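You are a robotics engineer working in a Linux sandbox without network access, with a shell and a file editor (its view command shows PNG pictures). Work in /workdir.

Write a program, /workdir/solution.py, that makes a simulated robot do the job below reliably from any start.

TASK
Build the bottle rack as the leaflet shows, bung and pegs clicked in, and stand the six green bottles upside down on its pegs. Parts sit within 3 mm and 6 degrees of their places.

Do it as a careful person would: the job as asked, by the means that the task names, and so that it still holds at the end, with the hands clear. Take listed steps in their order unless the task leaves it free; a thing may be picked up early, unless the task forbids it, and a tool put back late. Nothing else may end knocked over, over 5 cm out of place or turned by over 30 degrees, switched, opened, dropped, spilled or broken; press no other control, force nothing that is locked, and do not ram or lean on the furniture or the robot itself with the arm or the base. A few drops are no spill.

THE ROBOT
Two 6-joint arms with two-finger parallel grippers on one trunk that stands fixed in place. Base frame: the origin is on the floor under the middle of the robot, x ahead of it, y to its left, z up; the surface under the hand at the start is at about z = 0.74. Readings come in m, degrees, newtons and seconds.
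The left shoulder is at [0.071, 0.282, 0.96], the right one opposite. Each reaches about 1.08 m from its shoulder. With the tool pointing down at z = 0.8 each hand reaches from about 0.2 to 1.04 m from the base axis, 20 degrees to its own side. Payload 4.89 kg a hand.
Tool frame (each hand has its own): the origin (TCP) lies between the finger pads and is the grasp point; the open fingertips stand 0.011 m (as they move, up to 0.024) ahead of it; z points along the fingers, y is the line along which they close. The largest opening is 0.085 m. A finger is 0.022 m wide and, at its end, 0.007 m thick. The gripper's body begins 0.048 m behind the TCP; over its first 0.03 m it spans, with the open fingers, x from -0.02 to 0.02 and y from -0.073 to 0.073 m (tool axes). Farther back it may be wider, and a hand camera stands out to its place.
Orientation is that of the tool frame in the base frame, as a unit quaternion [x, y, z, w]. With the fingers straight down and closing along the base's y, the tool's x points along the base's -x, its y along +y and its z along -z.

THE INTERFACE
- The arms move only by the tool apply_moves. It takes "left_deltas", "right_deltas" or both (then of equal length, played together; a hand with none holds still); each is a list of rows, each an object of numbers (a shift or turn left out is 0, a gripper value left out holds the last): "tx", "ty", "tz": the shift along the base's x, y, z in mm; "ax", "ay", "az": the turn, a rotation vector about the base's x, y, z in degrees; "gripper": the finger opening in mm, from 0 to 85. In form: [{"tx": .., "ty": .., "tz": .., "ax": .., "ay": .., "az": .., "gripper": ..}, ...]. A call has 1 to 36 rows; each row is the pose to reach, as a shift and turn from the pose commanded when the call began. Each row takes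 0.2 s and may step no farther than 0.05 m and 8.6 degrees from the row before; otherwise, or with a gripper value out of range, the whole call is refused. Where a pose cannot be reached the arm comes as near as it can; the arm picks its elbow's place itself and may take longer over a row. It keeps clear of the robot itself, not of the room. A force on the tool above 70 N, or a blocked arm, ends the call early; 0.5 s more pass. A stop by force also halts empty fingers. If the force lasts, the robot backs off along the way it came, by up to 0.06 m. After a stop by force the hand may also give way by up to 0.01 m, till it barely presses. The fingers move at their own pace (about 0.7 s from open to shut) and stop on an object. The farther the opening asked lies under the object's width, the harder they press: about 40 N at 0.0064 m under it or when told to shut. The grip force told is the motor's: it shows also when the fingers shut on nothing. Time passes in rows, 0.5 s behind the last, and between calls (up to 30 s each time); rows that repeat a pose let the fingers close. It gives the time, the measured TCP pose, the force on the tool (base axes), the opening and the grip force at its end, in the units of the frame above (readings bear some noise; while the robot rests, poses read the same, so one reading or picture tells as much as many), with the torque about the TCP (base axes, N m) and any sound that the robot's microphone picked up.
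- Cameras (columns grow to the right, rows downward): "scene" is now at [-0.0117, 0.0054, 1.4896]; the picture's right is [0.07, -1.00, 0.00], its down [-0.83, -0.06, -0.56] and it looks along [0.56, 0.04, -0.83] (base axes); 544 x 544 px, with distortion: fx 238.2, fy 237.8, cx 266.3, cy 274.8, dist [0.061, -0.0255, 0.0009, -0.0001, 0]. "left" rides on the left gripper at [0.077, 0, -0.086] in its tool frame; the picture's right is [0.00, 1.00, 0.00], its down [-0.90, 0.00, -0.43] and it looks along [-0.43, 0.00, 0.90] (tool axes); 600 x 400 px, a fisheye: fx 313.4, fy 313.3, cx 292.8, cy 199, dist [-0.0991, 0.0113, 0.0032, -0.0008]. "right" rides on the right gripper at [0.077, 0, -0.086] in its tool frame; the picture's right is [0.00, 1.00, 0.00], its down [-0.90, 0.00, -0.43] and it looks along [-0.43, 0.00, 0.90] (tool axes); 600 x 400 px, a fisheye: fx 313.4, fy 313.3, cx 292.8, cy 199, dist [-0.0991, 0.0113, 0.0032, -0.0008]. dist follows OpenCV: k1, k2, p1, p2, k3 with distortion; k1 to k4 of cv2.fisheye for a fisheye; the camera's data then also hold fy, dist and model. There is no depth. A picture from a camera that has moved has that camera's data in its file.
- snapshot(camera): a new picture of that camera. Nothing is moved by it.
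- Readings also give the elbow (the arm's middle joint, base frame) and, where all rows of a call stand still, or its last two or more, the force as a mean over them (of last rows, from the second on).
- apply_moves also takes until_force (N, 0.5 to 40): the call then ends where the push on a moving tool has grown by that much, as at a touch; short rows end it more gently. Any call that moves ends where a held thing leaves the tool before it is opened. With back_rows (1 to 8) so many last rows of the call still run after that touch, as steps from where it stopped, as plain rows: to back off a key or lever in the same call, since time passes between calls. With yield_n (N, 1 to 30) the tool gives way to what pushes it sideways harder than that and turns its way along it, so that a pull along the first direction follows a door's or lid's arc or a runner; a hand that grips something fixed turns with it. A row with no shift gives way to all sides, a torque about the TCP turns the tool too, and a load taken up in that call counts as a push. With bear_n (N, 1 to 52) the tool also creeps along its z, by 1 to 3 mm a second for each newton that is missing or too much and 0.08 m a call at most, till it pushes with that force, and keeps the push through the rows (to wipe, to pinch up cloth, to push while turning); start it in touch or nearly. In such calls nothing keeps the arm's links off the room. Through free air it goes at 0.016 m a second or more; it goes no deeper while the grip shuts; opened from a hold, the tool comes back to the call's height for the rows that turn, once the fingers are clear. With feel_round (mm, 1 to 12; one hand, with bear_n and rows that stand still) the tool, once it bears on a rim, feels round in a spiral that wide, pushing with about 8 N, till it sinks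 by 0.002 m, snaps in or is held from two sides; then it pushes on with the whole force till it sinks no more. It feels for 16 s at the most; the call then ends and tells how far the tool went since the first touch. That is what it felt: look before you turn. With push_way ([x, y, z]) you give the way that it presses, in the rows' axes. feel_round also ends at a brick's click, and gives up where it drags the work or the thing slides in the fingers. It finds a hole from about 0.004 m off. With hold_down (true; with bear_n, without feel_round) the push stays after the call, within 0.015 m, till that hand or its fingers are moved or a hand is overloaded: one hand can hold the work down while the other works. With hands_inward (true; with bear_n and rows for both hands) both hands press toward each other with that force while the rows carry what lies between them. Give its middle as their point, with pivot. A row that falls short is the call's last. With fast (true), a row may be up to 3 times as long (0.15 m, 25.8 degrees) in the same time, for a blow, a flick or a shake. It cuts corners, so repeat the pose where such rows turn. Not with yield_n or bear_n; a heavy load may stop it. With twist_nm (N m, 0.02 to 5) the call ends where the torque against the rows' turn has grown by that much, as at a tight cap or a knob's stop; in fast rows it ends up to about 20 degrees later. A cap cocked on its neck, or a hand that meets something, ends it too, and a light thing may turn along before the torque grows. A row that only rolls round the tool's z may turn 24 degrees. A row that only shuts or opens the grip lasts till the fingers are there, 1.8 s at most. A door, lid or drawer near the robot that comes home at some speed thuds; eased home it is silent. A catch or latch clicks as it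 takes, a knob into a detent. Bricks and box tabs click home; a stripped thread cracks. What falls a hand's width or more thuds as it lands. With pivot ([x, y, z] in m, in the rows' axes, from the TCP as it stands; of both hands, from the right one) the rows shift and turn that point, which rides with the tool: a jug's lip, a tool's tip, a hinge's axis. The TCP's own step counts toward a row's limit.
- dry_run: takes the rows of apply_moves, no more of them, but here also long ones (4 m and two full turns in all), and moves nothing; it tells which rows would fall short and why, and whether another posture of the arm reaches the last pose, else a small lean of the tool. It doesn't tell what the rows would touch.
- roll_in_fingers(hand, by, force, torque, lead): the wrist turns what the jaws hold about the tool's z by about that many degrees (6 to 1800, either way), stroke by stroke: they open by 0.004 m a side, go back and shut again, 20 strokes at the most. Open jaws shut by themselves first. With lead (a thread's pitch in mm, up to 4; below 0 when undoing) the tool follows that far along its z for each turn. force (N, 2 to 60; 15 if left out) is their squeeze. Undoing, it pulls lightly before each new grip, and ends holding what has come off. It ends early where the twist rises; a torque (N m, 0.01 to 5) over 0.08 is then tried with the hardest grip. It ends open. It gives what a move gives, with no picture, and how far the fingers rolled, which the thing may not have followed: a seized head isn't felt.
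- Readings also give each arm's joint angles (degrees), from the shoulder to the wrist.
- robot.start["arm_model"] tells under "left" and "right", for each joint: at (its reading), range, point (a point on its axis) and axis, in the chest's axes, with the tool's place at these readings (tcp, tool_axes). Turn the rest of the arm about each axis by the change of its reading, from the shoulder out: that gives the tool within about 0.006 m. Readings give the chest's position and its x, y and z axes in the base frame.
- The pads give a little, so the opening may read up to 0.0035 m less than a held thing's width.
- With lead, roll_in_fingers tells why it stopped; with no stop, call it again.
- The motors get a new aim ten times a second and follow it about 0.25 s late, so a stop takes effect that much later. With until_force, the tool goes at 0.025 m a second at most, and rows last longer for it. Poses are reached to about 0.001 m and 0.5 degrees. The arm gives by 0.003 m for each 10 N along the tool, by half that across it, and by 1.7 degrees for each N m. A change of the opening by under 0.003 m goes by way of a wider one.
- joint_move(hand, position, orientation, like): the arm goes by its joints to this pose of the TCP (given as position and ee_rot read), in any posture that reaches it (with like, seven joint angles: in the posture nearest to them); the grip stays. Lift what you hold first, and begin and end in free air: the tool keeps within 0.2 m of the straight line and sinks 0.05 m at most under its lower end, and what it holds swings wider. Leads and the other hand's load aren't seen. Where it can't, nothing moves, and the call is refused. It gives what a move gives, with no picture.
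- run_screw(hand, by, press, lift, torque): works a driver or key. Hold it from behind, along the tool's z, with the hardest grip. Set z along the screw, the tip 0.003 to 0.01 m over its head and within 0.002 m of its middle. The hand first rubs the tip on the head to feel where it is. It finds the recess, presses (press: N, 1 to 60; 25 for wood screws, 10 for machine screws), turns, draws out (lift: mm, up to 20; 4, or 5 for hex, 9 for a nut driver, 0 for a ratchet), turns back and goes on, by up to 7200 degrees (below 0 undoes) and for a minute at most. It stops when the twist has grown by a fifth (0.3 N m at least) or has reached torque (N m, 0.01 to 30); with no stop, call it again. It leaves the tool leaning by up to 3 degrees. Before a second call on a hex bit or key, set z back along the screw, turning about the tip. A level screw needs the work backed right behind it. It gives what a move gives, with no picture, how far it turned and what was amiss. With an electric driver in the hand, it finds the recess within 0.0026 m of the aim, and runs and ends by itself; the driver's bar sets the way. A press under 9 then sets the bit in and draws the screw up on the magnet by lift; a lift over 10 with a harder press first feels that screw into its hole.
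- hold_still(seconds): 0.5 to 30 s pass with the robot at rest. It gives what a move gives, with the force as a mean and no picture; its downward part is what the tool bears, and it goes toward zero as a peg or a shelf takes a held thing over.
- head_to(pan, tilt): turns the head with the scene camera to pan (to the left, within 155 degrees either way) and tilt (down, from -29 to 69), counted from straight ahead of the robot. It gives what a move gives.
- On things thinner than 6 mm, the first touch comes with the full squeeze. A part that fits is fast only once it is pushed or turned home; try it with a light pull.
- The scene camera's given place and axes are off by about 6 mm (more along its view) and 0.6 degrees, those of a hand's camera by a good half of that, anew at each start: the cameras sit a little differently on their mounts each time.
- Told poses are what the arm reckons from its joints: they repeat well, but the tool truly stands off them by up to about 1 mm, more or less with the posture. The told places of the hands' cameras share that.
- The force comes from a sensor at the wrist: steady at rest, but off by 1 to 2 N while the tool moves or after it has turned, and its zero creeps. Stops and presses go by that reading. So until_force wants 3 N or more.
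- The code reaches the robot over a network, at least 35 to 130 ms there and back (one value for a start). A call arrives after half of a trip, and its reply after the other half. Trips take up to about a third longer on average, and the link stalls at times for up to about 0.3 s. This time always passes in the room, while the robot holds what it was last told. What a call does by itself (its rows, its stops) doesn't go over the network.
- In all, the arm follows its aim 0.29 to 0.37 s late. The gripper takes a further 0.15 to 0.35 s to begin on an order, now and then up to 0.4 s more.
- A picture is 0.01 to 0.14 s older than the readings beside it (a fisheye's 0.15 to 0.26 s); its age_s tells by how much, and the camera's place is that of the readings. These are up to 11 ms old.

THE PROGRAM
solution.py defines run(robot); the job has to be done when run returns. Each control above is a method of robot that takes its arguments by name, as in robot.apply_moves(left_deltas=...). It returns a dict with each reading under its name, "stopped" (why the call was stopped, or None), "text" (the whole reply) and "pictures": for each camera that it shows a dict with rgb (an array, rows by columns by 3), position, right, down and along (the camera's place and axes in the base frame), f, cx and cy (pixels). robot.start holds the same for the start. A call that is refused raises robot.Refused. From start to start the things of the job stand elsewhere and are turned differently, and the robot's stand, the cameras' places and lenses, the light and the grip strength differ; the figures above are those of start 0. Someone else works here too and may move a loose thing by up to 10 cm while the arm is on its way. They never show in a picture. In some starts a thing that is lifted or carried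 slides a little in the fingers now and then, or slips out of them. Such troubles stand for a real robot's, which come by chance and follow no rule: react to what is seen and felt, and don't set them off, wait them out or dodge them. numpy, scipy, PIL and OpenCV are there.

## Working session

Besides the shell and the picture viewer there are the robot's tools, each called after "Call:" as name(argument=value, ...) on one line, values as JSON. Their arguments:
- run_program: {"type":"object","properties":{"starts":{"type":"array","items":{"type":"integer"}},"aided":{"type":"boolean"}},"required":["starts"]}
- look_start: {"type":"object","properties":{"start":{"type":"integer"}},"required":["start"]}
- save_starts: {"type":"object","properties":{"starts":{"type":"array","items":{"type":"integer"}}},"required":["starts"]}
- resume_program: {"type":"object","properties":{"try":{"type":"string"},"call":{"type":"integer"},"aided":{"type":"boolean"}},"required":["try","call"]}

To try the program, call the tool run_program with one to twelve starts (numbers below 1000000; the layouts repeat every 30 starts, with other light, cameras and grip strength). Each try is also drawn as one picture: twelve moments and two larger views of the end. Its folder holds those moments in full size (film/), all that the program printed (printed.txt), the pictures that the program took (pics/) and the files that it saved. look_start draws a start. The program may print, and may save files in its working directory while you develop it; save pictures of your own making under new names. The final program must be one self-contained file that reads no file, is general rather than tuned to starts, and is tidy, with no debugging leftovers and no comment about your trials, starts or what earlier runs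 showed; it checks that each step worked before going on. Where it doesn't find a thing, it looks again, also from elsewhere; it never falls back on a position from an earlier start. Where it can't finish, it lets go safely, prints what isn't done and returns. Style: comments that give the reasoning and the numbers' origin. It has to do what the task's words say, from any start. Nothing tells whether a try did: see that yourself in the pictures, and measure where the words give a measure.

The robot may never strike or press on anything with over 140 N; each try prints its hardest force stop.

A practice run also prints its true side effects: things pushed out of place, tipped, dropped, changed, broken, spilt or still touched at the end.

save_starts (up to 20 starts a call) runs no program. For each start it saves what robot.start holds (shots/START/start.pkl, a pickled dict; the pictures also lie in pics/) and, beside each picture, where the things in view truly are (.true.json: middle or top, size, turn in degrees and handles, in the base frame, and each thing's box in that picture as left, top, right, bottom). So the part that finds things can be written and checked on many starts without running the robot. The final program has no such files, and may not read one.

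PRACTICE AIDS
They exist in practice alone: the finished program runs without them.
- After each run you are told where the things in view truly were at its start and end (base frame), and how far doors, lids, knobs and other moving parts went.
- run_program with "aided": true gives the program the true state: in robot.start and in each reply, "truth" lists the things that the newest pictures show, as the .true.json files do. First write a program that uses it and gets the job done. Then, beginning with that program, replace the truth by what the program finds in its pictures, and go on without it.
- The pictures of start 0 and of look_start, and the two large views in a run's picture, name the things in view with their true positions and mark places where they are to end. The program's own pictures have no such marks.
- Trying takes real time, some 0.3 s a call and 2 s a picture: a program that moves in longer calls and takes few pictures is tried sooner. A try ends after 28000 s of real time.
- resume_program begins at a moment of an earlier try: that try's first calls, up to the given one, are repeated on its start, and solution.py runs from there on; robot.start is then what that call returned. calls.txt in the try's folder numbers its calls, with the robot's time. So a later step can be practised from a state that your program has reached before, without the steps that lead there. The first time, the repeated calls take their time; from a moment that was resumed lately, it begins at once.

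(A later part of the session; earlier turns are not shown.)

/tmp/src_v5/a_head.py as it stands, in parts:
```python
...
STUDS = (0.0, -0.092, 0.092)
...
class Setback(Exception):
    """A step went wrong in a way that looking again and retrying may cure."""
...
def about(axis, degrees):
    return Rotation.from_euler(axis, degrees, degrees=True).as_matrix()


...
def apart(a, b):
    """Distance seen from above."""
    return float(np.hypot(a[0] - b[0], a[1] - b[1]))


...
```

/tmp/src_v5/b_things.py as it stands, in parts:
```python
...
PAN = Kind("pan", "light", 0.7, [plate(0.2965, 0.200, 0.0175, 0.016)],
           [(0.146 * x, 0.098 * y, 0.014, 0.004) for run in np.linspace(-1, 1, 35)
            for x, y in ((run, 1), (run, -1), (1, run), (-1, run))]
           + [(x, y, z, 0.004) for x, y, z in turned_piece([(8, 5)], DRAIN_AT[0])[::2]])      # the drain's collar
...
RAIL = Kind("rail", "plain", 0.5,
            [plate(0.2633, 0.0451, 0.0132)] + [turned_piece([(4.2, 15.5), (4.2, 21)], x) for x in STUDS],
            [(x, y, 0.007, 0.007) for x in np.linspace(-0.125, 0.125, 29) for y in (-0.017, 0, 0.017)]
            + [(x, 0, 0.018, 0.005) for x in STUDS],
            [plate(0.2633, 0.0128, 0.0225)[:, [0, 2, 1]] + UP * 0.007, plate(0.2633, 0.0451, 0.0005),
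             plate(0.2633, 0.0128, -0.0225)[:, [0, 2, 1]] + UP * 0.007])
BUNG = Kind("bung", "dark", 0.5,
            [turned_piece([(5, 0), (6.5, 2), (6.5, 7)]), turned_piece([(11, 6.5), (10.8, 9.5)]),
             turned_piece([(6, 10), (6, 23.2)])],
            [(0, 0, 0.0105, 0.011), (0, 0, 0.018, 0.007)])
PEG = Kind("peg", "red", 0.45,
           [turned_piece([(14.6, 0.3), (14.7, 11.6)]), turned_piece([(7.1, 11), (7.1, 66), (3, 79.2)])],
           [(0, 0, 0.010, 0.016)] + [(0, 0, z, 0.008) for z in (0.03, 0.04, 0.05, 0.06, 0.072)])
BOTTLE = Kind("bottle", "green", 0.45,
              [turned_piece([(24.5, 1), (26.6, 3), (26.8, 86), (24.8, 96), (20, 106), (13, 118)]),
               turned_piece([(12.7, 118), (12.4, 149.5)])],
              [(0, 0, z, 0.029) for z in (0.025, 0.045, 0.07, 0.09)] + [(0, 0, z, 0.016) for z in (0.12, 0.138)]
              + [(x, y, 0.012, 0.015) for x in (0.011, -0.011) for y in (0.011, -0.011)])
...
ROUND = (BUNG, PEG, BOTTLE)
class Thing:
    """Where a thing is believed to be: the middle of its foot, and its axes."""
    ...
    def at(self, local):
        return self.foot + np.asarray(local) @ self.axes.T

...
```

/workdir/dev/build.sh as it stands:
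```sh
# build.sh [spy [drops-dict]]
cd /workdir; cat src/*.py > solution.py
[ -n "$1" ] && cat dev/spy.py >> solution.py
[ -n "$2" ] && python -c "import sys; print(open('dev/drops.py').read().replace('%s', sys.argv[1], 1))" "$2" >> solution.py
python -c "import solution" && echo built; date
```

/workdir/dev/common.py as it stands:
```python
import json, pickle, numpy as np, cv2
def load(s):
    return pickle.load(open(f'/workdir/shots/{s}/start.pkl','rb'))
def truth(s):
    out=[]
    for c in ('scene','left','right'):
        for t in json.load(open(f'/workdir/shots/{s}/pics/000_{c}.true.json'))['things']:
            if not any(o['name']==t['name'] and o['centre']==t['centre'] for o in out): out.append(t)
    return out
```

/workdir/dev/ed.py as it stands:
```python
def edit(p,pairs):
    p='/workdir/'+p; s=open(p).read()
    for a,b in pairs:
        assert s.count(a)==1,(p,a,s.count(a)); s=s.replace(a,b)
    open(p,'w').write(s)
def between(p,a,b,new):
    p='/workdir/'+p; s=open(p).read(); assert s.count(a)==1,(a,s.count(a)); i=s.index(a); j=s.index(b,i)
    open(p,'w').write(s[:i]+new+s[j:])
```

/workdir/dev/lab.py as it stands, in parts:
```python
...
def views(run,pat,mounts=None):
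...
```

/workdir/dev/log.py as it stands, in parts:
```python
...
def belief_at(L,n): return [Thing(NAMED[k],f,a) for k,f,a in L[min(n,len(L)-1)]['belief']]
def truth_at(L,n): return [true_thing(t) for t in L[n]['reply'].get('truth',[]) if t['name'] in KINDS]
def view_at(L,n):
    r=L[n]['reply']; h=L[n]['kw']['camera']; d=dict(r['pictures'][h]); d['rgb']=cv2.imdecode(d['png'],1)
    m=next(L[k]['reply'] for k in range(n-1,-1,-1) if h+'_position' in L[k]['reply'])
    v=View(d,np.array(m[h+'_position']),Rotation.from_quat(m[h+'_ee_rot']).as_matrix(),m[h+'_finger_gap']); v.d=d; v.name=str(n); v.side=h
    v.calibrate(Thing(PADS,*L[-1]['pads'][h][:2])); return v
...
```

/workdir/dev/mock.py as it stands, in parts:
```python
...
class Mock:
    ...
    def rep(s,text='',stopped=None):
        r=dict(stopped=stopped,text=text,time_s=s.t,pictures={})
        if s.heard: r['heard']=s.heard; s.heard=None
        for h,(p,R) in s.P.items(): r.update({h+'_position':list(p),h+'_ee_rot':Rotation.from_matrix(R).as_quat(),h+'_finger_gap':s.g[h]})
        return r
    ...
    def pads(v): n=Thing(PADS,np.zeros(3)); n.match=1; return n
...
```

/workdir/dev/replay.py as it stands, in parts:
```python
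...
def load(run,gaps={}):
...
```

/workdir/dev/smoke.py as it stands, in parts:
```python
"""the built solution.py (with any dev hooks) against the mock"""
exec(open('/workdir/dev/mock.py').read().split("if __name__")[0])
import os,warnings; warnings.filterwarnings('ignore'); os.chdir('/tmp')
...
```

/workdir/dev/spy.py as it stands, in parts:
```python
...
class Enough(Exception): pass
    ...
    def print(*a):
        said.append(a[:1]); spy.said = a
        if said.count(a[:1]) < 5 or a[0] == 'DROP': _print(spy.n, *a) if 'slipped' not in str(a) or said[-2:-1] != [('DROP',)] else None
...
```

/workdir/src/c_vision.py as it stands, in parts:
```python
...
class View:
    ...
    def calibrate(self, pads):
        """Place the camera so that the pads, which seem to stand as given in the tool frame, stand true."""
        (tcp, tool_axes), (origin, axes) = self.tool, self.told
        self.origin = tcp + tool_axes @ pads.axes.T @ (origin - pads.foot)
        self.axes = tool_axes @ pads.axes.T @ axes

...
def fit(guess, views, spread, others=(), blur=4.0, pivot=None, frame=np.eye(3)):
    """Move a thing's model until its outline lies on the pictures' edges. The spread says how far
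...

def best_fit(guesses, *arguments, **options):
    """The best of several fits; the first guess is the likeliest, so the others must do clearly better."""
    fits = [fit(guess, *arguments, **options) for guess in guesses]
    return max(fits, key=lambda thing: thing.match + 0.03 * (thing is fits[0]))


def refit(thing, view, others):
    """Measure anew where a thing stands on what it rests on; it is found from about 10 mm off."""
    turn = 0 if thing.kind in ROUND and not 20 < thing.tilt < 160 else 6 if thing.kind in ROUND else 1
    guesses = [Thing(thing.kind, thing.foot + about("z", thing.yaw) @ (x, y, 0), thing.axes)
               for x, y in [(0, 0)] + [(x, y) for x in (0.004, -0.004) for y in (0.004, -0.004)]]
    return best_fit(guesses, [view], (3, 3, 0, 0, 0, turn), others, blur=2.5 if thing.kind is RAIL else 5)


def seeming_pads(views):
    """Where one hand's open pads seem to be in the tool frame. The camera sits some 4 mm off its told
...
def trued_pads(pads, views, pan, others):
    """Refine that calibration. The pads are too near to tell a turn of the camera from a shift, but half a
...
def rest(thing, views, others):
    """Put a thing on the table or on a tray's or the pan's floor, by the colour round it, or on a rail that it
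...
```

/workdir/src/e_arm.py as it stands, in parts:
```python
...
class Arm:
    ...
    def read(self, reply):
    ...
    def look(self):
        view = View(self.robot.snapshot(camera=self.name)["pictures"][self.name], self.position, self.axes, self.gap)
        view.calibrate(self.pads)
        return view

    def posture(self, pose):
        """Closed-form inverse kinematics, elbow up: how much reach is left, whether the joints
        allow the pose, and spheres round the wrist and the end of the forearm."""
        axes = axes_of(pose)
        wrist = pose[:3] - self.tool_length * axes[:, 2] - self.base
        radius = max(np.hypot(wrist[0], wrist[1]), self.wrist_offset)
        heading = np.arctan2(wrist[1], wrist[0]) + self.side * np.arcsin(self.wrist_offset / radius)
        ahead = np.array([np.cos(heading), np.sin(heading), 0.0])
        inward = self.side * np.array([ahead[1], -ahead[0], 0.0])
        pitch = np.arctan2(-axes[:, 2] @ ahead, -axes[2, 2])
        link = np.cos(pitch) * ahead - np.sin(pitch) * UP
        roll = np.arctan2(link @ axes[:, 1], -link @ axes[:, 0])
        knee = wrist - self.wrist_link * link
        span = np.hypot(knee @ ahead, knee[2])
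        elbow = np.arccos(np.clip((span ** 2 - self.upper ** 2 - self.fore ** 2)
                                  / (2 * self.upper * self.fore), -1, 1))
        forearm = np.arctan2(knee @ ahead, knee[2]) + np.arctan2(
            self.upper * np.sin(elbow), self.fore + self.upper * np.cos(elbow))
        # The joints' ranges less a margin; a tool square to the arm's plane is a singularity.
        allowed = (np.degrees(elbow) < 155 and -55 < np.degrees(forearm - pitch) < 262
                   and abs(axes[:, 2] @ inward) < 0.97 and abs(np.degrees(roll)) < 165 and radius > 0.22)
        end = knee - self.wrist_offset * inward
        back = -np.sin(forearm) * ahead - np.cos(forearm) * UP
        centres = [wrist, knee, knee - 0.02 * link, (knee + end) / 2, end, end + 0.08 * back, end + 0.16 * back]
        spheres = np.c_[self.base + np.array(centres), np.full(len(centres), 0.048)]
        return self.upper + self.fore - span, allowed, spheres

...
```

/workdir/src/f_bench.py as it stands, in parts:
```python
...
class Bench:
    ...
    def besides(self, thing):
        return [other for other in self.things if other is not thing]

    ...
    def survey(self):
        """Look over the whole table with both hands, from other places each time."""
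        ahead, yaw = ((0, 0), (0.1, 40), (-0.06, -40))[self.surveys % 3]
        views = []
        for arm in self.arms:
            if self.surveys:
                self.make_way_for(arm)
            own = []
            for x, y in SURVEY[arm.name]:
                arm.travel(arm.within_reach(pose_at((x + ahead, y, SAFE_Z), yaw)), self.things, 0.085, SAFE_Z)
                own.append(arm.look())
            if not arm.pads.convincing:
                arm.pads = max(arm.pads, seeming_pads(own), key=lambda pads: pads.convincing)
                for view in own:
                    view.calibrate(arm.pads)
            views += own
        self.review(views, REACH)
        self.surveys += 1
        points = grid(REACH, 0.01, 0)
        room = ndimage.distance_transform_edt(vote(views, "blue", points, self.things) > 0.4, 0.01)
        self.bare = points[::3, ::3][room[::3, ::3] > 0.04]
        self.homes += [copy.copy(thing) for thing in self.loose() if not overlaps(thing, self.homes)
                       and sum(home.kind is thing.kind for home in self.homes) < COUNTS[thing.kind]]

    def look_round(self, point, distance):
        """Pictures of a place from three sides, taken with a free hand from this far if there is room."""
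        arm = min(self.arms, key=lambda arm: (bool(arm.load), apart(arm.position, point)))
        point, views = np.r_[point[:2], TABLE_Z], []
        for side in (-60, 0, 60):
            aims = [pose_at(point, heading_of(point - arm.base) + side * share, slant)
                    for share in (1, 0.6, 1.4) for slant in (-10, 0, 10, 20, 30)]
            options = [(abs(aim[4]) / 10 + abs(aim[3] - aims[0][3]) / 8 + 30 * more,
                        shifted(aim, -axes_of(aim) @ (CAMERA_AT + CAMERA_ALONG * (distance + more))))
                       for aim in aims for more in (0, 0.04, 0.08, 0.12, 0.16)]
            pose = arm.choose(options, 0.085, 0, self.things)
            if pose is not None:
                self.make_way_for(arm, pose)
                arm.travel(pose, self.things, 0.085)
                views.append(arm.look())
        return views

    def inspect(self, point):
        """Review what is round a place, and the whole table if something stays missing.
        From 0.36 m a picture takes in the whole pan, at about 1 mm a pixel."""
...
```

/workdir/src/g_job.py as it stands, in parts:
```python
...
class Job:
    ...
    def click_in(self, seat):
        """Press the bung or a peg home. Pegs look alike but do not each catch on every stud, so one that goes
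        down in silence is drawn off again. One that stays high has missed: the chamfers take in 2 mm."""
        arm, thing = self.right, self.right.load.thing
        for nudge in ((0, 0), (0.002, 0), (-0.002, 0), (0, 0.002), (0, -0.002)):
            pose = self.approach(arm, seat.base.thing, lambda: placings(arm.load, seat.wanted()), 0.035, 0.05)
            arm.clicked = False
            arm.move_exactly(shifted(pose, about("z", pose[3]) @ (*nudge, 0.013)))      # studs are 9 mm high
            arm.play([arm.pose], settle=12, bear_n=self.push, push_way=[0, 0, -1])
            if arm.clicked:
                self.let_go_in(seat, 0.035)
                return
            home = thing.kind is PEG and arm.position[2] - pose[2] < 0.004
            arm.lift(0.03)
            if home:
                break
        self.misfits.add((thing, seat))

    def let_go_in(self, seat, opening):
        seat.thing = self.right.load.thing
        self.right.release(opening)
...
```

```bash
cd /workdir && cat dev/reg.py; cat dev/ed.py; cat dev/replay.py; nproc; ls runs | tr '\n' ' '
```

```text
"""vision regression on logged runs: reg.py survey|hover [gain=1] [runs=pattern]"""
exec(open('/workdir/dev/log.py').read().split("if __name__")[0])
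import common,os
A=dict(gain='1',runs='01[68]_*'); A.update(x.split('=') for x in sys.argv[2:]); GAIN=float(A['gain'])
def small(run):
    f=f'/tmp/small_{run}.pkl'
    if not os.path.exists(f): pickle.dump(entries(run)[:345],open(f,'wb'))
    L=pickle.load(open(f,'rb'))
    if GAIN!=1:
        for e in L:
            for p in e['reply']['pictures'].values(): p['png']=cv2.imencode('.bmp',np.uint8(np.clip(cv2.imdecode(p['png'],1)*GAIN,0,255)))[1]
    return L
runs=[r.split('/')[-1] for r in sorted(glob.glob('/workdir/runs/'+A['runs']))]; rng=np.random.default_rng(0); S={}
def note(k,run,n,e): S.setdefault(k,[]).append((run[4:],n,e))
for run in runs:
    if GAIN>1 and run.endswith('t12'): continue
    L=small(run)
    if A.get('true'):
        ns=[e['n'] for e in L if e['call']=='snapshot' and 'lay_rail' in e['stack'] and 'inspect' in e['stack']][:3]
        if len(ns)<3: continue
        if A['true']=='1':
            B=belief_at(L,ns[2]+1); pan=[b for b in B if b.kind is PAN][0]; p0=Thing(PADS,*L[-1]['pads']['right'][:2])
            p=trued_pads(p0,[view_at(L,n) for n in ns],pan,[b for b in B if b is not pan]); L[-1]['pads']['right']=(p.foot,p.axes,1)
            if p.axes is p0.axes: print(run,'not trued')
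    if sys.argv[1]=='survey':
        V=[view_at(L,n) for n in range(15) if L[n]['call']=='snapshot']; T=[true_thing(t) for t in common.truth(int(run.split('start')[1])%30)]
        for h in('left','right'):
            p=seeming_pads([v for v in V if v.side==h]); note('pads',run,h,np.r_[(p.foot-L[-1]['pads'][h][0])*1000,0,p.match*100,p.seen])
            for v in V:
                if v.side==h: v.calibrate(p)
        b=Bench([]); b.review(V,REACH)
        if b.missing(): print(run,'missing',[k.name for k in b.missing()])
        if b.pan.thing and abs(wrap(b.pan.thing.yaw-T[0].yaw))>5: print(run,'PAN YAW')
        for t in b.things:
            if t.kind is not LEAFLET: note(t.kind.name,run,0,err(t,T))
    else:
        for e in L[:-1]:
            n=e['n']; st=e['stack']
            if e['call']!='snapshot' or 'approach' not in st or 'set_down' in st: continue
            v=view_at(L,n); T=truth_at(L,n); B=belief_at(L,n+1); held=B[e['loads'][v.side]] if v.side in e['loads'] else None
            if held:
                h=min((t for t in T if t.kind is held.kind),key=lambda t:np.linalg.norm(t.middle-held.middle)); T.remove(h)
                kinds=[{BUNG:PAN,RAIL:PAN,PEG:RAIL,BOTTLE:PEG}[held.kind]]
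            else: kinds=[BUNG,PEG,RAIL,BOTTLE]
            t=min((t for t in T if t.kind in kinds),key=lambda t:min(apart(t.at((x,0,0)),v.tool[0]) for x in(STUDS if t.kind is RAIL and held else [0])),default=None)
            if t is None or t.t['tilt']>0 or t.kind is BUNG and t.foot[2]>.745: continue
            g=Thing(t.kind,t.foot+np.r_[rng.normal(0,0.002,2),0],t.axes); O=[o for o in T if o is not t]+([held] if held else [])
            f=refit(g,v,O); Y=about('z',pose_of(*v.tool)[3]); loc=(np.r_[v.tool[0][:2],t.foot[2]]-t.foot)@t.axes
            note(t.kind.name+(' under '+held.kind.name if held else ''),run,n,np.r_[Y.T@(f.at(loc)-t.at(loc))*1000,wrap(f.yaw-t.yaw),f.match*100,f.seen])
            for o in T:
                if o.kind in ROUND and o.t['tilt']==0 and o.foot[2]<0.75 and apart(o.foot,v.tool[0])<.3 and o is not t and v.lacks(o,[x for x in O+[t] if x is not o]): print('   lacks',run,n,o.kind.name)
for k,R in S.items():
    E=np.array([r[2] for r in R]); o=np.argsort(E[:,4])[:3]; w=np.argsort(-np.abs(E[:,:3]).max(1))[:2]
    print(k.ljust(17),len(E),'mean',E.mean(0)[:5].round(1),'sd',E.std(0)[:4].round(1),'| worst',*['%s:%s %s'%(R[i][0][5:],R[i][1],E[i,:4].round(1)) for i in w],'| low',*['%s:%s %d'%(R[i][0][5:],R[i][1],E[i,4]) for i in o])
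def edit(p,pairs):
    p='/workdir/'+p; s=open(p).read()
    for a,b in pairs:
        assert s.count(a)==1,(p,a,s.count(a)); s=s.replace(a,b)
    open(p,'w').write(s)
def between(p,a,b,new):
    p='/workdir/'+p; s=open(p).read(); assert s.count(a)==1,(a,s.count(a)); i=s.index(a); j=s.index(b,i)
    open(p,'w').write(s[:i]+new+s[j:])
"""views of an unaided run from its pics/: vs=load(run); vs['051_right']"""
__name__='x'
exec(open('/workdir/dev/log.py').read())
import json,glob,os
def load(run,gaps={}):
    st=pickle.load(open('/workdir/shots/%d/start.pkl'%(int(run.split('start')[1])%30),'rb')); V={}
    for f in sorted(glob.glob(f'/workdir/runs/{run}/pics/*t.png')):
        name=os.path.basename(f)[:-4]; h=name[4:]
        if name[:3]=='000': continue
        d=json.load(open(f[:-3]+'json')); d['rgb']=cv2.imread(f)[:,:,::-1]
        o,a=View(st['pictures'][h],np.array(st[h+'_position']),Rotation.from_quat(st[h+'_ee_rot']).as_matrix(),0.085).told
        V[name]=(d,o,a)
    pads={}
    def get(name,gap=0.085):
        d,o,a=V[name]; R=np.array([d[k] for k in('right','down','along')]).T@a.T
        v=View(d,np.array(d['position'])-R@o,R,gap); v.d=d; v.name=name; v.side=name[4:]
        if v.side in pads: v.calibrate(pads[v.side])
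        return v
    for h,n in(('left',3),('right',4)): pads[h]=seeming_pads([get(k) for k in [k for k in V if k[4:]==h][:n]])
    get.names=list(V)
    return get
2
002_start1 004_start0 005_start0 006_start0 007_start0 008_start0 009_start0 010_start0 011_start0 012_start0 013_start0 014_start0 015_start1 015_start14 015_start19 015_start9 016_start0 016_start10 016_start13 016_start25 016_start3 016_start7 017_start11 017_start12 017_start15 017_start2 017_start4 017_start5 017_start6 017_start8 018_start11 018_start12 018_start15 018_start2 018_start4 018_start5 018_start6 018_start8 023_start32 023_start36 023_start39 023_start41 023_start60 023_start80 023_start86 024_start16 024_start17 024_start18 024_start20 024_start21 024_start22 024_start23 024_start24 025_start26 025_start27 025_start46 025_start47 025_start48 025_start50 025_start51 025_start52 025_start53 025_start54 026_start120 026_start121 026_start122 026_start123 026_start124 026_start125 026_start126 026_start127 026_start128 026_start129 027_start124 028_start124 029_start124 030_start124 031_start124 032_start124 033_start124 034_start124 
```

```bash
cd /workdir && cp -r src /tmp/src_v5b && sh dev/build.sh && time python dev/reg.py hover 'runs=02[45]_*' true=1
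```

```text
built
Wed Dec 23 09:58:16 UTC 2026
024_start20 not trued
025_start52 not trued
bung              16 mean [-0.2  0.2  0.   0.  93.7] sd [0.8 0.6 0.  0. ] | worst 27:16 [-2.   0.7  0.   0. ] 17:16 [-0.4  1.4  0.   0. ] | low 20:16 83 16:16 85 46:16 86
pan under bung    16 mean [  0.5   0.6   0.    0.3 100. ] sd [0.8 1.  0.  0.3] | worst 50:21 [0.3 2.2 0.  0.6] 54:21 [1.  2.  0.  0.2] | low 48:21 99 22:21 99 20:21 100
rail              43 mean [ 0.1  0.1 -0.   0.  84.1] sd [1.  0.7 0.  0.3] | worst 21:56 [ 2.1 -0.8  0.   0.5] 23:73 [-0.4 -2.1  0.   0.2] | low 23:73 29 17:87 58 27:72 70
pan under rail    33 mean [ 0.5 -0.1  0.   0.1 99.7] sd [3.2 1.1 0.  0.4] | worst 47:32 [-15.6  -1.8   0.    0.4] 22:79 [ 4.1 -0.7  0.   0. ] | low 20:62 97 47:32 98 26:32 98
peg               81 mean [ 0.2  0.1  0.   0.  94.9] sd [0.6 0.6 0.  0. ] | worst 26:161 [1.9 0.2 0.  0. ] 54:160 [ 1.4 -0.2  0.   0. ] | low 26:185 77 26:104 82 53:75 83
rail under peg    104 mean [ 0.4  0.  -0.   0.  78.4] sd [1.  1.2 0.  0.4] | worst 47:209 [ 0.7 -5.5  0.   0.4] 47:203 [ 0.3 -4.6  0.   0.4] | low 48:119 58 46:209 59 54:119 60
bottle            47 mean [ 0.7 -0.   0.   0.  79. ] sd [0.8 0.4 0.  0. ] | worst 26:273 [2.7 0.2 0.  0. ] 26:340 [ 2.5 -0.2  0.   0. ] | low 53:194 67 26:340 72 53:297 72
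peg under bottle  31 mean [ 0.3  0.   0.   0.  93.6] sd [0.8 0.8 0.  0. ] | worst 50:340 [-0.5  1.9  0.   0. ] 50:266 [-0.3  1.8  0.   0. ] | low 52:334 88 53:287 88 26:232 89
real	1m7.699s
user	1m7.458s
sys	0m0.392s
```

```bash
cd /workdir && cat > /tmp/e1.py <<'EOF'
import sys; sys.path.insert(0,'/workdir/dev')
from ed import *
between('src/c_vision.py','def refit(','def seeming_pads','''def refit(thing, view, others):
    """Measure anew where a thing stands on what it rests on; it is found from about 10 mm off. Ribs and rims run
    close beside the edges of a rail or the pan, so a fit must match better by 0.02 for each mm that it has gone."""
    turn = 0 if thing.kind in ROUND and not 20 < thing.tilt < 160 else 6 if thing.kind in ROUND else 1
    guesses = [Thing(thing.kind, thing.foot + about("z", thing.yaw) @ (x, y, 0), thing.axes)
               for x, y in [(0, 0)] + [(x, y) for x in (0.004, -0.004) for y in (0.004, -0.004)]]
    fits = [fit(guess, [view], (3, 3, 0, 0, 0, turn), others, 5 if thing.kind in ROUND else 2.5) for guess in guesses]
    return max(fits, key=lambda seen: seen.match - 20 * apart(seen.foot, thing.foot))


''')
between('src/c_vision.py','def trued_pads(','def rest(','''def trued_pads(pads, views, pan, others):
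    """That calibration refined, if three pictures show the whole pan. The pads are too near to tell a turn of the
    camera from a shift, but half a degree of it makes the pan seem to stand 2 mm elsewhere from each side."""
    seen = [refit(pan, view, others) for view in views]
    if sum(one.certain and one.seen > 0.7 for one in seen) < 3:
        return pads
    places, slopes = [one.foot for one in seen], []
    for view in views:
        (tcp, axes), ray = view.tool, pan.foot - view.origin
        swings = np.cross(axes.T, pan.foot - tcp)
        slopes.append((swings - np.outer(swings[:, 2] / ray[2], ray)).T)
    offsets, slope = np.ravel(places - np.mean(places, 0)), np.vstack(slopes - np.mean(slopes, 0))
    # Least squares, damped by a place's error, 0.3 mm, over the likely turn, 0.35 degrees.
    turn = np.linalg.solve(slope.T @ slope + 0.05 ** 2 * np.eye(3), slope.T @ offsets)
    trued = copy.copy(pads)
    if np.abs(offsets - slope @ turn).max() < 0.0008:
        trued.axes = Rotation.from_rotvec(turn).as_matrix() @ pads.axes
    return trued


''')
EOF
python /tmp/e1.py && sh dev/build.sh && time python dev/reg.py hover 'runs=02[45]_*' true=1
```

```text
built
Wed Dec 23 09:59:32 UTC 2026
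bung              16 mean [-0.2  0.2  0.   0.  94.3] sd [0.8 0.6 0.  0. ] | worst 27:16 [-2.1  0.7  0.   0. ] 17:16 [-0.4  1.4  0.   0. ] | low 20:16 84 16:16 85 46:16 86
pan under bung    16 mean [  0.5   0.5   0.    0.2 100. ] sd [0.7 1.  0.  0.3] | worst 50:21 [0.3 2.2 0.  0.6] 54:21 [0.9 1.9 0.  0.2] | low 48:21 99 22:21 99 20:21 100
rail              43 mean [ 0.1  0.1 -0.   0.  84.1] sd [0.9 0.7 0.  0.3] | worst 52:46 [ 2.4  0.1  0.  -0.1] 23:73 [-0.4 -2.1  0.   0.2] | low 23:73 29 17:87 58 27:72 70
pan under rail    33 mean [ 0.5 -0.1  0.   0.1 99.7] sd [3.1 1.1 0.  0.4] | worst 47:32 [-15.5  -1.8   0.    0.4] 53:32 [ 3.7 -1.2  0.   0.4] | low 20:62 96 52:51 98 26:32 98
peg               81 mean [ 0.3  0.1  0.   0.  95. ] sd [0.7 0.6 0.  0. ] | worst 26:161 [1.8 0.2 0.  0. ] 52:219 [ 1.7 -0.1  0.   0. ] | low 26:185 78 26:104 82 53:75 83
rail under peg    104 mean [ 0.4 -0.  -0.   0.  78.9] sd [1.  1.2 0.  0.4] | worst 47:209 [ 0.6 -5.5  0.   0.4] 47:203 [ 0.2 -4.6 -0.   0.4] | low 46:209 57 48:119 58 47:93 62
bottle            47 mean [ 0.7 -0.   0.   0.  79.3] sd [0.8 0.4 0.  0. ] | worst 26:273 [2.7 0.2 0.  0. ] 26:340 [ 2.7 -0.1  0.   0. ] | low 53:194 68 51:175 73 53:297 73
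peg under bottle  31 mean [ 0.5 -0.   0.   0.  94.5] sd [0.9 0.8 0.  0. ] | worst 50:340 [-0.2  1.9  0.   0. ] 50:266 [-0.1  1.7  0.   0. ] | low 52:334 88 26:232 89 53:235 89
real	0m59.397s
user	0m59.217s
sys	0m0.336s
```

```bash
cd /workdir && cat > /tmp/t1.py <<'EOF'
exec(open('/workdir/dev/log.py').read().split("if __name__")[0])
L=pickle.load(open('/tmp/small_025_start47.pkl','rb'))
for n in (32,203,209):
    e=L[n]; v=view_at(L,n); T=truth_at(L,n); B=belief_at(L,n+1); held=B[e['loads'][v.side]]
    h=min((t for t in T if t.kind is held.kind),key=lambda t:np.linalg.norm(t.middle-held.middle)); T.remove(h)
    kinds=[{BUNG:PAN,RAIL:PAN,PEG:RAIL,BOTTLE:PEG}[held.kind]]
    t=min((t for t in T if t.kind in kinds),key=lambda t:min(apart(t.at((x,0,0)),v.tool[0]) for x in(STUDS if t.kind is RAIL and held else [0])))
    O=[o for o in T if o is not t]+[held]
    b=min((x for x in B if x.kind is t.kind),key=lambda x:apart(x.foot,t.foot))
    b0=min((x for x in belief_at(L,n) if x.kind is t.kind),key=lambda x:apart(x.foot,t.foot))
    print(n,'belief before',((b0.foot-t.foot)@t.axes*1000).round(1),'after',((b.foot-t.foot)@t.axes*1000).round(1))
    for x in (-8,-6,-4,-2,0,2,4,6,8):
        g=Thing(t.kind,t.at((x/1000,0,0)),t.axes)
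        f=fit(g,[v],(3,3,0,0,0,1),O,2.5); r=refit(g,v,O)
        print('  ',x,((f.foot-t.foot)@t.axes*1000).round(1),round(f.match,2),round(f.seen,2),'refit',((r.foot-t.foot)@t.axes*1000).round(1))
EOF
python /tmp/t1.py
```

```text
32 belief before [ 0.4  0.8 -0. ] after [ 0.4  2.5 -0. ]
   -8 [-6.2  2.5  0. ] 0.98 0.33 refit [-6.2  2.5  0. ]
   -6 [-4.8  2.5  0. ] 0.99 0.33 refit [-4.8  2.5  0. ]
   -4 [-3.2  2.5  0. ] 0.99 0.33 refit [-3.2  2.5  0. ]
   -2 [-1.9  2.5  0. ] 1.0 0.32 refit [-1.9  2.5  0. ]
   0 [0.  2.5 0. ] 1.0 0.33 refit [0.  2.5 0. ]
   2 [1.4 2.5 0. ] 1.0 0.33 refit [1.4 2.5 0. ]
   4 [3.1 2.6 0. ] 0.97 0.34 refit [3.1 2.6 0. ]
   6 [5.9 2.6 0. ] 0.94 0.35 refit [1.4 2.5 0. ]
   8 [16.7  2.6  0. ] 0.99 0.36 refit [2.6 2.5 0. ]
203 belief before [-0.1 -1.1 -0. ] after [-5.1 -0.2 -0. ]
   -8 [-5.5 -0.2  0. ] 0.64 0.83 refit [-5.1 -0.2  0. ]
   -6 [-5.2 -0.2  0. ] 0.72 0.83 refit [-5.2 -0.2  0. ]
   -4 [-0.1 -0.1  0. ] 0.65 0.83 refit [-5.8 -0.2  0. ]
   -2 [-0.1 -0.1  0. ] 0.65 0.83 refit [-5.2 -0.2  0. ]
   0 [-0.1 -0.1  0. ] 0.66 0.83 refit [-0.  -0.1  0. ]
   2 [-0.  -0.1  0. ] 0.66 0.83 refit [-0.  -0.1  0. ]
   4 [-0.  -0.1  0. ] 0.66 0.83 refit [-0.1 -0.1  0. ]
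   6 [ 5.  -0.1  0. ] 0.44 0.82 refit [-0.  -0.1  0. ]
   8 [ 8.3 -0.1  0. ] 0.37 0.82 refit [-0.  -0.1  0. ]
209 belief before [-6.1 -0.1 -0. ] after [-5.9 -0.6 -0. ]
   -8 [-6.  -0.6  0. ] 0.72 0.83 refit [-6.  -0.6  0. ]
   -6 [-5.9 -0.6  0. ] 0.72 0.83 refit [-5.9 -0.6  0. ]
   -4 [-1.2 -0.6  0. ] 0.68 0.83 refit [-6.  -0.7  0. ]
   -2 [-1.2 -0.6  0. ] 0.68 0.83 refit [-1.2 -0.5  0. ]
   0 [-1.1 -0.6  0. ] 0.67 0.83 refit [-1.2 -0.6 -0. ]
   2 [-1.1 -0.6  0. ] 0.67 0.83 refit [-1.2 -0.6  0. ]
   4 [-0.9 -0.5  0. ] 0.72 0.83 refit [-0.9 -0.5  0. ]
   6 [ 6.9 -0.5  0. ] 0.43 0.83 refit [-1.1 -0.6  0. ]
   8 [ 7.  -0.5  0. ] 0.44 0.83 refit [-1.  -0.6  0. ]
```

```bash
cd /workdir && cat > /tmp/e2.py <<'EOF'
import sys; sys.path.insert(0,'/workdir/dev')
from ed import *
between('src/c_vision.py','def best_fit(','def seeming_pads','''def best_fit(guesses, *arguments, lead=0.03, **options):
    """The best of several fits; the first guess is the likeliest, so the others must match better by the lead."""
    fits = [fit(guess, *arguments, **options) for guess in guesses]
    return max(fits, key=lambda thing: thing.match + lead * (thing is fits[0]))


def refit(thing, view, others):
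    """Measure anew where a thing stands on what it rests on; it is found from about 10 mm off. The lead
    is large because ribs and rims run 5 mm beside the edges of a rail or the pan, and match as well."""
    turn = 0 if thing.kind in ROUND and not 20 < thing.tilt < 160 else 6 if thing.kind in ROUND else 1
    guesses = [Thing(thing.kind, thing.foot + about("z", thing.yaw) @ (x, y, 0), thing.axes)
               for x, y in [(0, 0)] + [(x, y) for x in (0.004, -0.004) for y in (0.004, -0.004)]]
    blur, lead = (5, 0.03) if thing.kind in ROUND else (2.5, 0.13)
    return best_fit(guesses, [view], (3, 3, 0, 0, 0, turn), others, blur, lead=lead)


''')
edit('src/e_arm.py',[('''    def posture(self, pose):
''','''    def calibrate(self, pads, views):
        self.pads = pads
        for view in views:
            view.calibrate(pads)

    def posture(self, pose):
''')])
edit('src/f_bench.py',[('''                arm.pads = max(arm.pads, seeming_pads(own), key=lambda pads: pads.convincing)
                for view in own:
                    view.calibrate(arm.pads)
''','''                arm.calibrate(max(arm.pads, seeming_pads(own), key=lambda pads: pads.convincing), own)
'''),
('''                views.append(arm.look())
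        return views
''','''                views.append(arm.look())
        if self.pan.thing:
            arm.calibrate(trued_pads(arm.pads, views, self.pan.thing, self.besides(self.pan.thing)), views)
        return views
''')])
edit('src/g_job.py',[('''            if home:
                break
        self.misfits.add((thing, seat))
''','''            if home:
                break
        self.misfits.add((thing, seat))
        if not home:
            raise Setback("a %s does not go down in its place" % thing.kind.name)
''')])
edit('dev/mock.py',[("h+'_finger_gap':s.g[h]})","h+'_finger_gap':s.g[h],h+'_wrist_force':[0,0,0]})")])
EOF
python /tmp/e2.py && sh dev/build.sh && python /tmp/t1.py | awk '{print $1,$(NF-3),$(NF-2),$(NF-1)}' | tr '\n' ';'; time python dev/reg.py hover 'runs=02[45]_*' true=1
```

```text
built
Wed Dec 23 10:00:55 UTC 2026
32 0.4 2.5 -0.;-8 [-6.2 2.5 0.;-6 [-4.8 2.5 0.;-4 [-3.2 2.5 0.;-2 [-1.9 2.5 0.;0 [0. 2.5 0.;2 [1.4 2.5 0.;4 [3.1 2.6 0.;6 [5.9 2.6 0.;8 [16.7 2.6 0.;203 [-5.1 -0.2 -0.;-8 [-5.5 -0.2 0.;-6 [-5.2 -0.2 0.;-4 [-0.1 -0.1 0.;-2 [-0.1 -0.1 0.;0 [-0.1 -0.1 0.;2 [-0. -0.1 0.;4 [-0. -0.1 0.;6 [-0. -0.1 0.;8 [-0. -0.1 0.;209 [-5.9 -0.6 -0.;-8 [-6. -0.6 0.;-6 [-5.9 -0.6 0.;-4 [-1.2 -0.6 0.;-2 [-1.2 -0.6 0.;0 [-1.1 -0.6 0.;2 [-1.1 -0.6 0.;4 [-0.9 -0.5 0.;6 [-1.1 -0.6 0.;8 [-1. -0.6 0.;bung              16 mean [-0.1  0.2  0.   0.  93.8] sd [0.8 0.6 0.  0. ] | worst 27:16 [-2.   0.7  0.   0. ] 17:16 [-0.4  1.4  0.   0. ] | low 20:16 83 16:16 85 46:16 86
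pan under bung    16 mean [ 0.9  0.5  0.   0.2 99.4] sd [1.8 1.  0.  0.3] | worst 22:21 [ 7.1  0.6  0.  -0.1] 50:21 [0.3 2.2 0.  0.6] | low 22:21 90 48:21 99 20:21 100
rail              43 mean [ 0.2  0.1 -0.   0.  83.9] sd [1.  0.7 0.  0.3] | worst 52:28 [ 2.6  0.2  0.  -0. ] 52:46 [ 2.4  0.1  0.  -0.1] | low 23:73 29 17:87 52 27:72 70
pan under rail    33 mean [ 0.8 -0.1  0.   0.1 99.6] sd [3.2 1.1 0.  0.4] | worst 47:32 [-15.4  -1.8   0.    0.4] 22:79 [ 4.1 -0.7  0.   0. ] | low 20:62 97 52:51 98 26:32 98
peg               81 mean [ 0.3  0.1  0.   0.  94.9] sd [0.7 0.6 0.  0. ] | worst 26:161 [1.9 0.2 0.  0. ] 52:219 [ 1.6 -0.1  0.   0. ] | low 26:185 77 26:104 82 53:75 83
rail under peg    104 mean [ 0.4  0.  -0.   0.1 77.3] sd [1.  1.  0.  0.4] | worst 48:193 [ 3.  -1.3  0.  -0.2] 50:170 [-0.3  2.5  0.  -0.4] | low 46:209 50 48:90 57 48:119 57
bottle            47 mean [ 0.7 -0.   0.   0.  79. ] sd [0.8 0.4 0.  0. ] | worst 26:273 [2.7 0.2 0.  0. ] 26:340 [ 2.5 -0.2  0.   0. ] | low 53:194 67 26:340 72 53:297 72
peg under bottle  31 mean [ 0.3 -0.   0.   0.  93.6] sd [0.9 0.8 0.  0. ] | worst 50:340 [-0.5  1.9  0.   0. ] 50:266 [-0.3  1.8  0.   0. ] | low 52:334 88 53:287 88 26:232 89
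real	0m51.870s
user	0m51.725s
sys	0m0.284s
```

```bash
cd /workdir && cat > /tmp/e3.py <<'EOF'
import sys; sys.path.insert(0,'/workdir/dev')
from ed import *
edit('src/c_vision.py',[('''it is found from about 10 mm off. The lead
    is large because ribs and rims run 5 mm beside the edges of a rail or the pan, and match as well."""''','''it is found from about 10 mm off. A rail
    needs a large lead, because the pan's ribs stand 5 mm beyond its ends and match them about as well."""'''),
('''    blur, lead = (5, 0.03) if thing.kind in ROUND else (2.5, 0.13)
''','''    blur, lead = {RAIL: (2.5, 0.13), PAN: (2.5, 0.03)}.get(thing.kind, (5, 0.03))
''')])
EOF
python /tmp/e3.py && sh dev/build.sh && (python dev/reg.py hover 'runs=02[45]_*' true=1 > /tmp/r1.txt & python dev/reg.py hover 'runs=01[68]_*' true=1 > /tmp/r2.txt; wait); cat /tmp/r1.txt /tmp/r2.txt; time python dev/smoke.py 3; cat dev/mk.sh
```

```text
built
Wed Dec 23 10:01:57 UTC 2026
bung              16 mean [-0.1  0.2  0.   0.  93.8] sd [0.8 0.6 0.  0. ] | worst 27:16 [-2.   0.7  0.   0. ] 17:16 [-0.4  1.4  0.   0. ] | low 20:16 83 16:16 85 46:16 86
pan under bung    16 mean [  0.5   0.5   0.    0.2 100. ] sd [0.7 1.  0.  0.3] | worst 50:21 [0.3 2.2 0.  0.6] 54:21 [1.  2.  0.  0.2] | low 48:21 99 16:21 100 20:21 100
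rail              43 mean [ 0.2  0.1 -0.   0.  83.9] sd [1.  0.7 0.  0.3] | worst 52:28 [ 2.6  0.2  0.  -0. ] 52:46 [ 2.4  0.1  0.  -0.1] | low 23:73 29 17:87 52 27:72 70
pan under rail    33 mean [ 0.8 -0.1  0.   0.1 99.6] sd [3.2 1.1 0.  0.4] | worst 47:32 [-15.4  -1.8   0.    0.4] 22:79 [ 4.1 -0.7  0.   0. ] | low 20:62 97 52:51 98 26:32 98
peg               81 mean [ 0.3  0.1  0.   0.  94.9] sd [0.7 0.6 0.  0. ] | worst 26:161 [1.9 0.2 0.  0. ] 52:219 [ 1.6 -0.1  0.   0. ] | low 26:185 77 26:104 82 53:75 83
rail under peg    104 mean [ 0.4  0.  -0.   0.1 77.3] sd [1.  1.  0.  0.4] | worst 48:193 [ 3.  -1.3  0.  -0.2] 50:170 [-0.3  2.5  0.  -0.4] | low 46:209 50 48:90 57 48:119 57
bottle            47 mean [ 0.7 -0.   0.   0.  79. ] sd [0.8 0.4 0.  0. ] | worst 26:273 [2.7 0.2 0.  0. ] 26:340 [ 2.5 -0.2  0.   0. ] | low 53:194 67 26:340 72 53:297 72
peg under bottle  31 mean [ 0.3 -0.   0.   0.  93.6] sd [0.9 0.8 0.  0. ] | worst 50:340 [-0.5  1.9  0.   0. ] 50:266 [-0.3  1.8  0.   0. ] | low 52:334 88 53:287 88 26:232 89
bung              12 mean [-0.2 -0.2  0.   0.  92.7] sd [0.7 0.4 0.  0. ] | worst 0:16 [ 1.3 -0.3  0.   0. ] 7:16 [-1.3 -0.3  0.   0. ] | low 2:123 79 2:16 79 8:16 82
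pan under bung    11 mean [ 0.6  0.3  0.  -0.  99.9] sd [0.7 0.7 0.  0.3] | worst 0:21 [ 1.9  0.2  0.  -0.4] 3:21 [1.6 0.7 0.  0.3] | low 13:21 99 0:21 99 11:21 99
rail              22 mean [ 0.6 -0.  -0.  -0.  81.6] sd [1.  0.5 0.  0.3] | worst 0:46 [2.6 0.1 0.  0.1] 25:53 [ 2.6  0.   0.  -0. ] | low 12:28 69 12:41 69 8:42 73
pan under rail    19 mean [ 1.2 -0.4  0.   0.  99.7] sd [1.2 1.  0.  0.3] | worst 0:51 [-0.2  3.3  0.  -0.4] 3:52 [ 3.2 -0.8  0.   0.4] | low 0:32 98 25:32 99 15:61 99
peg               73 mean [ 0.4 -0.   0.   0.  96.9] sd [0.8 0.5 0.  0. ] | worst 0:115 [ 2.6 -0.5  0.   0. ] 0:93 [2.5 0.1 0.  0. ] | low 12:111 85 12:88 86 12:155 88
rail under peg    99 mean [ 0.4 -0.2 -0.  -0.1 77. ] sd [1.1 0.7 0.  0.3] | worst 25:158 [2.6 0.9 0.  0.5] 11:75 [ 2.5 -1.8  0.  -0.8] | low 13:132 52 11:196 57 11:104 58
bottle            54 mean [ 0.1  0.1  0.   0.  76.3] sd [0.9 0.5 0.  0. ] | worst 25:166 [ 2.3 -0.1  0.   0. ] 3:291 [-2.2  0.1  0.   0. ] | low 12:296 60 12:244 60 12:167 61
peg under bottle  38 mean [ 0.9 -0.6  0.   0.  95. ] sd [0.9 0.7 0.  0. ] | worst 0:160 [ 2.9 -0.7  0.   0. ] 25:258 [2.5 0.1 0.  0. ] | low 3:281 86 25:258 91 13:209 92
3 0 FAIL bad 0 time 75 calls 46 pics 14 cpu 1 minroom 0.0176 rail 29
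      46 >> Not done: the first rail (0 of 1 in place), the second rail (0 of 1 in place), the first row of pegs (0 of 3 in place), the second row of pegs (0 of 3 in place), the first row of bottles (0 of 3 in place), the second row of bottles (0 of 3 in place).
      46 CRASH Traceback (most recent call last):
  File "<string>", line 209, in trial
  File "/workdir/src/g_job.py", line 392, in run
    job.build()
    ~~~~~~~~~^^
  File "/workdir/src/g_job.py", line 133, in build
    self.advance(self.bench.next_seats())
    ~~~~~~~~~~~~^^^^^^^^^^^^^^^^^^^^^^^^^
  File "/workdir/src/g_job.py", line 179, in advance
    {BUNG: self.click_in, RAIL: self.lay_rail, PEG: self.click_in, BOTTLE: self.stand_on_peg}[seat.kind](seat)
    ~~~~~~~~~~~~~~~~~~~~~~~~~~~~~~~~~~~~~~~~~~~~~~~~~~~~~~~~~~~~~~~~~~~~~~~~~~~~~~~~~~~~~~~~~~~~~~~~~~~~^^^^^^
  File "/workdir/src/g_job.py", line 320, in lay_rail
    self.bench.inspect(self.bench.pan.thing.foot)
    ~~~~~~~~~~~~~~~~~~^^^^^^^^^^^^^^^^^^^^^^^^^^^
  File "/workdir/src/f_bench.py", line 164, in inspect
    views = self.look_round(point, 0.36)
  File "/workdir/src/f_bench.py", line 158, in look_round
    arm.calibrate(trued_pads(arm.pads, views, self.pan.thing, self.besides(self.pan.thing)), views)
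                  ~~~~~~~~~~^^^^^^^^^^^^^^^^^^^^^^^^^^^^^^^^^^^^^^^^^^^^^^^^^^^^^^^^^^^^^^^
  File "/workdir/src/c_vision.py", line 227, in trued_pads
    (tcp, axes), ray = view.tool, pan.foot - view.origin
                                             ^^^^^^^^^^^
AttributeError: 'V' object has no attribute 'origin'

cd /workdir; (OMP_NUM_THREADS=1 timeout 560 python dev/mock.py "starts=range(0,30,2)" "$@" > /tmp/m0.txt 2>&1 & OMP_NUM_THREADS=1 timeout 560 python dev/mock.py "starts=range(1,30,2)" "$@" > /tmp/m1.txt 2>&1; wait); cat /tmp/m0.txt /tmp/m1.txt > /tmp/m2.txt
echo OK $(grep -c "OK  bad 0" /tmp/m2.txt); awk '/ bad /{p=($0!~/OK  bad 0/);k=0} p&&k++<12' /tmp/m2.txt | cut -c1-130 | grep -v "slipped out\|Not done" | head -70
real	0m1.794s
user	0m1.869s
sys	0m0.100s
```

```bash
cd /workdir && sed -n 150,235p dev/mock.py; cat dev/smoke.py
```

```text
            c=clearance(body,t.spheres())+0.008*between
            if c<s.minroom[0] and not between: s.minroom=(round(c,4),t.kind.name,s.calls)
            if c<-0.001: s.say('BAD hit',h,t.kind.name,round(c,3),pose.round(2))
            if h in s.held and t.kind is not RAIL:
                m=s.held[h][0]; c=clearance(m.spheres(),t.spheres())
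                if c<-0.002 and not(m.kind is BOTTLE and t.kind is PEG and apart(m.middle,t.foot)<0.01): s.say('BAD load hit',m.kind.name,t.kind.name,round(c,3))
        low=min((p+q@R.T)[:,2].min() for q in hand_pieces(s.g[h])[:2])-s.floor(p,*([s.held[h][0]] if h in s.held else [min(s.T[1:],key=lambda t:apart(t.foot,p))]))
        if clearance(body,s.arm[o].spheres(pose_of(s.P[o][0],s.P[o][1]@about('x',1e-3)),s.g[o]))<(0.01 if abs(pose[5])>80 else 0.03): s.say('BAD arms close',h,pose.round(2),s.P[o][0].round(2))
        return low
    def apply_moves(s,left_deltas=None,right_deltas=None,until_force=None,bear_n=None,**kw):
        s.calls+=1; h,rows=('left',left_deltas) if left_deltas else ('right',right_deltas)
        assert len(rows)<=36; s.t+=0.2*len(rows)+0.7; p0,R0=s.P[h]; slip=None
        if h in s.held and len(s.held)==1 and len(rows)>3 and not bear_n and not s.held[h][0].latched:
            s.carries+=1
            if s.carries in s.slip_at: slip=s.rng.integers(len(rows))
            elif s.slip_at and s.rng.random()<0.05 and not until_force and abs(R0[2,1])<0.3:
                t,l=s.held[h]; n=Thing(t.kind,t.foot-UP*s.rng.uniform(.002,.005),t.axes).turned(Rotation.from_rotvec(R0[:,1]*s.rng.normal(0,1.5),degrees=True).as_matrix(),p0); s.held[h]=(t,n.relative_to(p0,R0))
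        for i,r in enumerate(rows):
            p=p0+np.array([r[k] for k in('tx','ty','tz')])/1000; R=Rotation.from_rotvec([r.get(k,0) for k in('ax','ay','az')],degrees=True).as_matrix()@R0
            was=s.P[h]; assert np.linalg.norm(p-was[0])<=0.05 and angle_between(R,was[1])<=8.6,(p-was[0],angle_between(R,was[1]))
            s.setpose(h,p,R)
            if 'gripper' in r: s.fingers(h,r['gripper']/1000)
            sunk=-s.check(h,*was) if not(np.allclose(p,was[0]) and np.allclose(R,was[1])) else 0
            if h in s.held and not s.held[h][0].latched: sunk=max(sunk,s.support(s.held[h][0])[0]-s.held[h][0].lowest)
            if sunk>0.0005 and until_force: s.setpose(h,p+UP*sunk,R); return s.rep(stopped='stopped as was asked')
            if sunk>0.002 and p[2]<was[0][2]-1e-5: s.say('BAD rammed',h,round(sunk,3))
            if i==slip: s.let_go(h,True); s.g[h]=0; return s.rep(stopped='the held thing left the tool')
        if bear_n:
            t=s.held[h][0]; z,on,w=s.support(t); s.setpose(h,p+UP*(z-t.lowest),R)
            if on and (t.kind is BUNG or t.fits): s.heard='snap'; t.latched=True; t.on=on; s.held[h]=(t,w.relative_to(*s.P[h])); t.become(w)
            if not on: s.say('press missed')
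        return s.rep()
def blind(m):
    """replace the vision by the truth plus noise"""
    class V:
        def __init__(s,pic,tcp,axes,gap): s.tool=tcp,axes
        def calibrate(s,p): pass
        def lacks(s,t,o): return not any(x.kind is t.kind and apart(x.middle,t.middle)<0.02 for x in m.T)
    def noisy(t,like=None):
        A=t.axes if t.kind not in ROUND else axes_along(t.axes[:,2])
        if like is not None and t.kind in ROUND: A=Rotation.align_vectors([t.axes[:,2]],[like.axes[:,2]])[0].as_matrix()@like.axes
        elif like is not None and abs(wrap(like.yaw-t.yaw))>90: A=A@about('z',180)
        n=Thing(t.kind,t.foot+np.r_[m.rng.normal(0,0.0003,2),0],A); n.match,n.seen=0.95,2; return n
    def fit(g,views,*a,**k):
        for t in m.T+[drain_of(m.pan)]:
            if t.kind is g.kind and np.linalg.norm(t.middle-g.middle)<0.012 and t.axes[:,2]@g.axes[:,2]>0.98: return noisy(t,g)
        n=Thing(g.kind,g.foot,g.axes); n.seen=2; return n
    def find(kind,views,area,others,count=1):
        return [noisy(t) for t in m.T if t.kind is kind and all(area[:2]<t.middle[:2]) and all(t.middle[:2]<area[2:]) and not any(o.kind is kind and apart(o.middle,t.middle)<0.015 for o in others)][:count]
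    def pads(v): n=Thing(PADS,np.zeros(3)); n.match=1; return n
    def vote(views,cue,P,things):
        a=m.table; X,Y=P[...,0],P[...,1]; ok=(X>a[0])&(Y>a[1])&(X<a[2])&(Y<a[3])&(np.hypot(X-m.pan.foot[0],Y-m.pan.foot[1])>0.15)
        for x,y in m.trays: ok&=~((abs(X-x)<0.16)&(abs(Y-y)<0.128))
        return ok*1.
    G.update(vote=vote,fit=fit,find=find,seeming_pads=pads,View=V)
def trial(n,seed=0,slips=0,moves=0,render=False,verbose=True):
    m=Mock(n,seed,slips,moves,render); G.update(REAL)
    if not render: blind(m)
    G['print_']=print; G['print']=lambda *a: m.say('>>',*a); t0=time.time()
    try: run(m)
    except Exception: m.say('CRASH',traceback.format_exc())
    finally: del G['print']
    ok=all(t.on for t in m.T[1:-1]); bad=sum('BAD' in l for l in m.log)
    print(n,seed,'OK ' if ok else 'FAIL','bad',bad,'time %.0f calls %d pics %d cpu %.0f'%(m.t,m.calls,m.pics,time.time()-t0),'minroom',*m.minroom,flush=True)
    if verbose or bad or not ok:
        last=None
        for l in m.log[:-1 if ok else None]:
            if l.split()[:4]!=last: print('     ',l)
            last=l.split()[:4]
    return m
if __name__=='__main__':
    import warnings; warnings.filterwarnings('ignore')
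    a=dict(starts='range(30)',seed='0',slips='0',moves='0',render='0',verbose='1'); a.update(x.split('=') for x in sys.argv[1:]); a={k:eval(v) for k,v in a.items()}
    for n in a.pop('starts'): trial(n,**a)
"""the built solution.py (with any dev hooks) against the mock"""
exec(open('/workdir/dev/mock.py').read().split("if __name__")[0])
import os,warnings; warnings.filterwarnings('ignore'); os.chdir('/tmp')
src=open('/workdir/solution.py').read()
if '# ---- dev only' in src: exec(src[src.index('# ---- dev only'):])
trial(int(sys.argv[1]) if len(sys.argv)>1 else 4)
```

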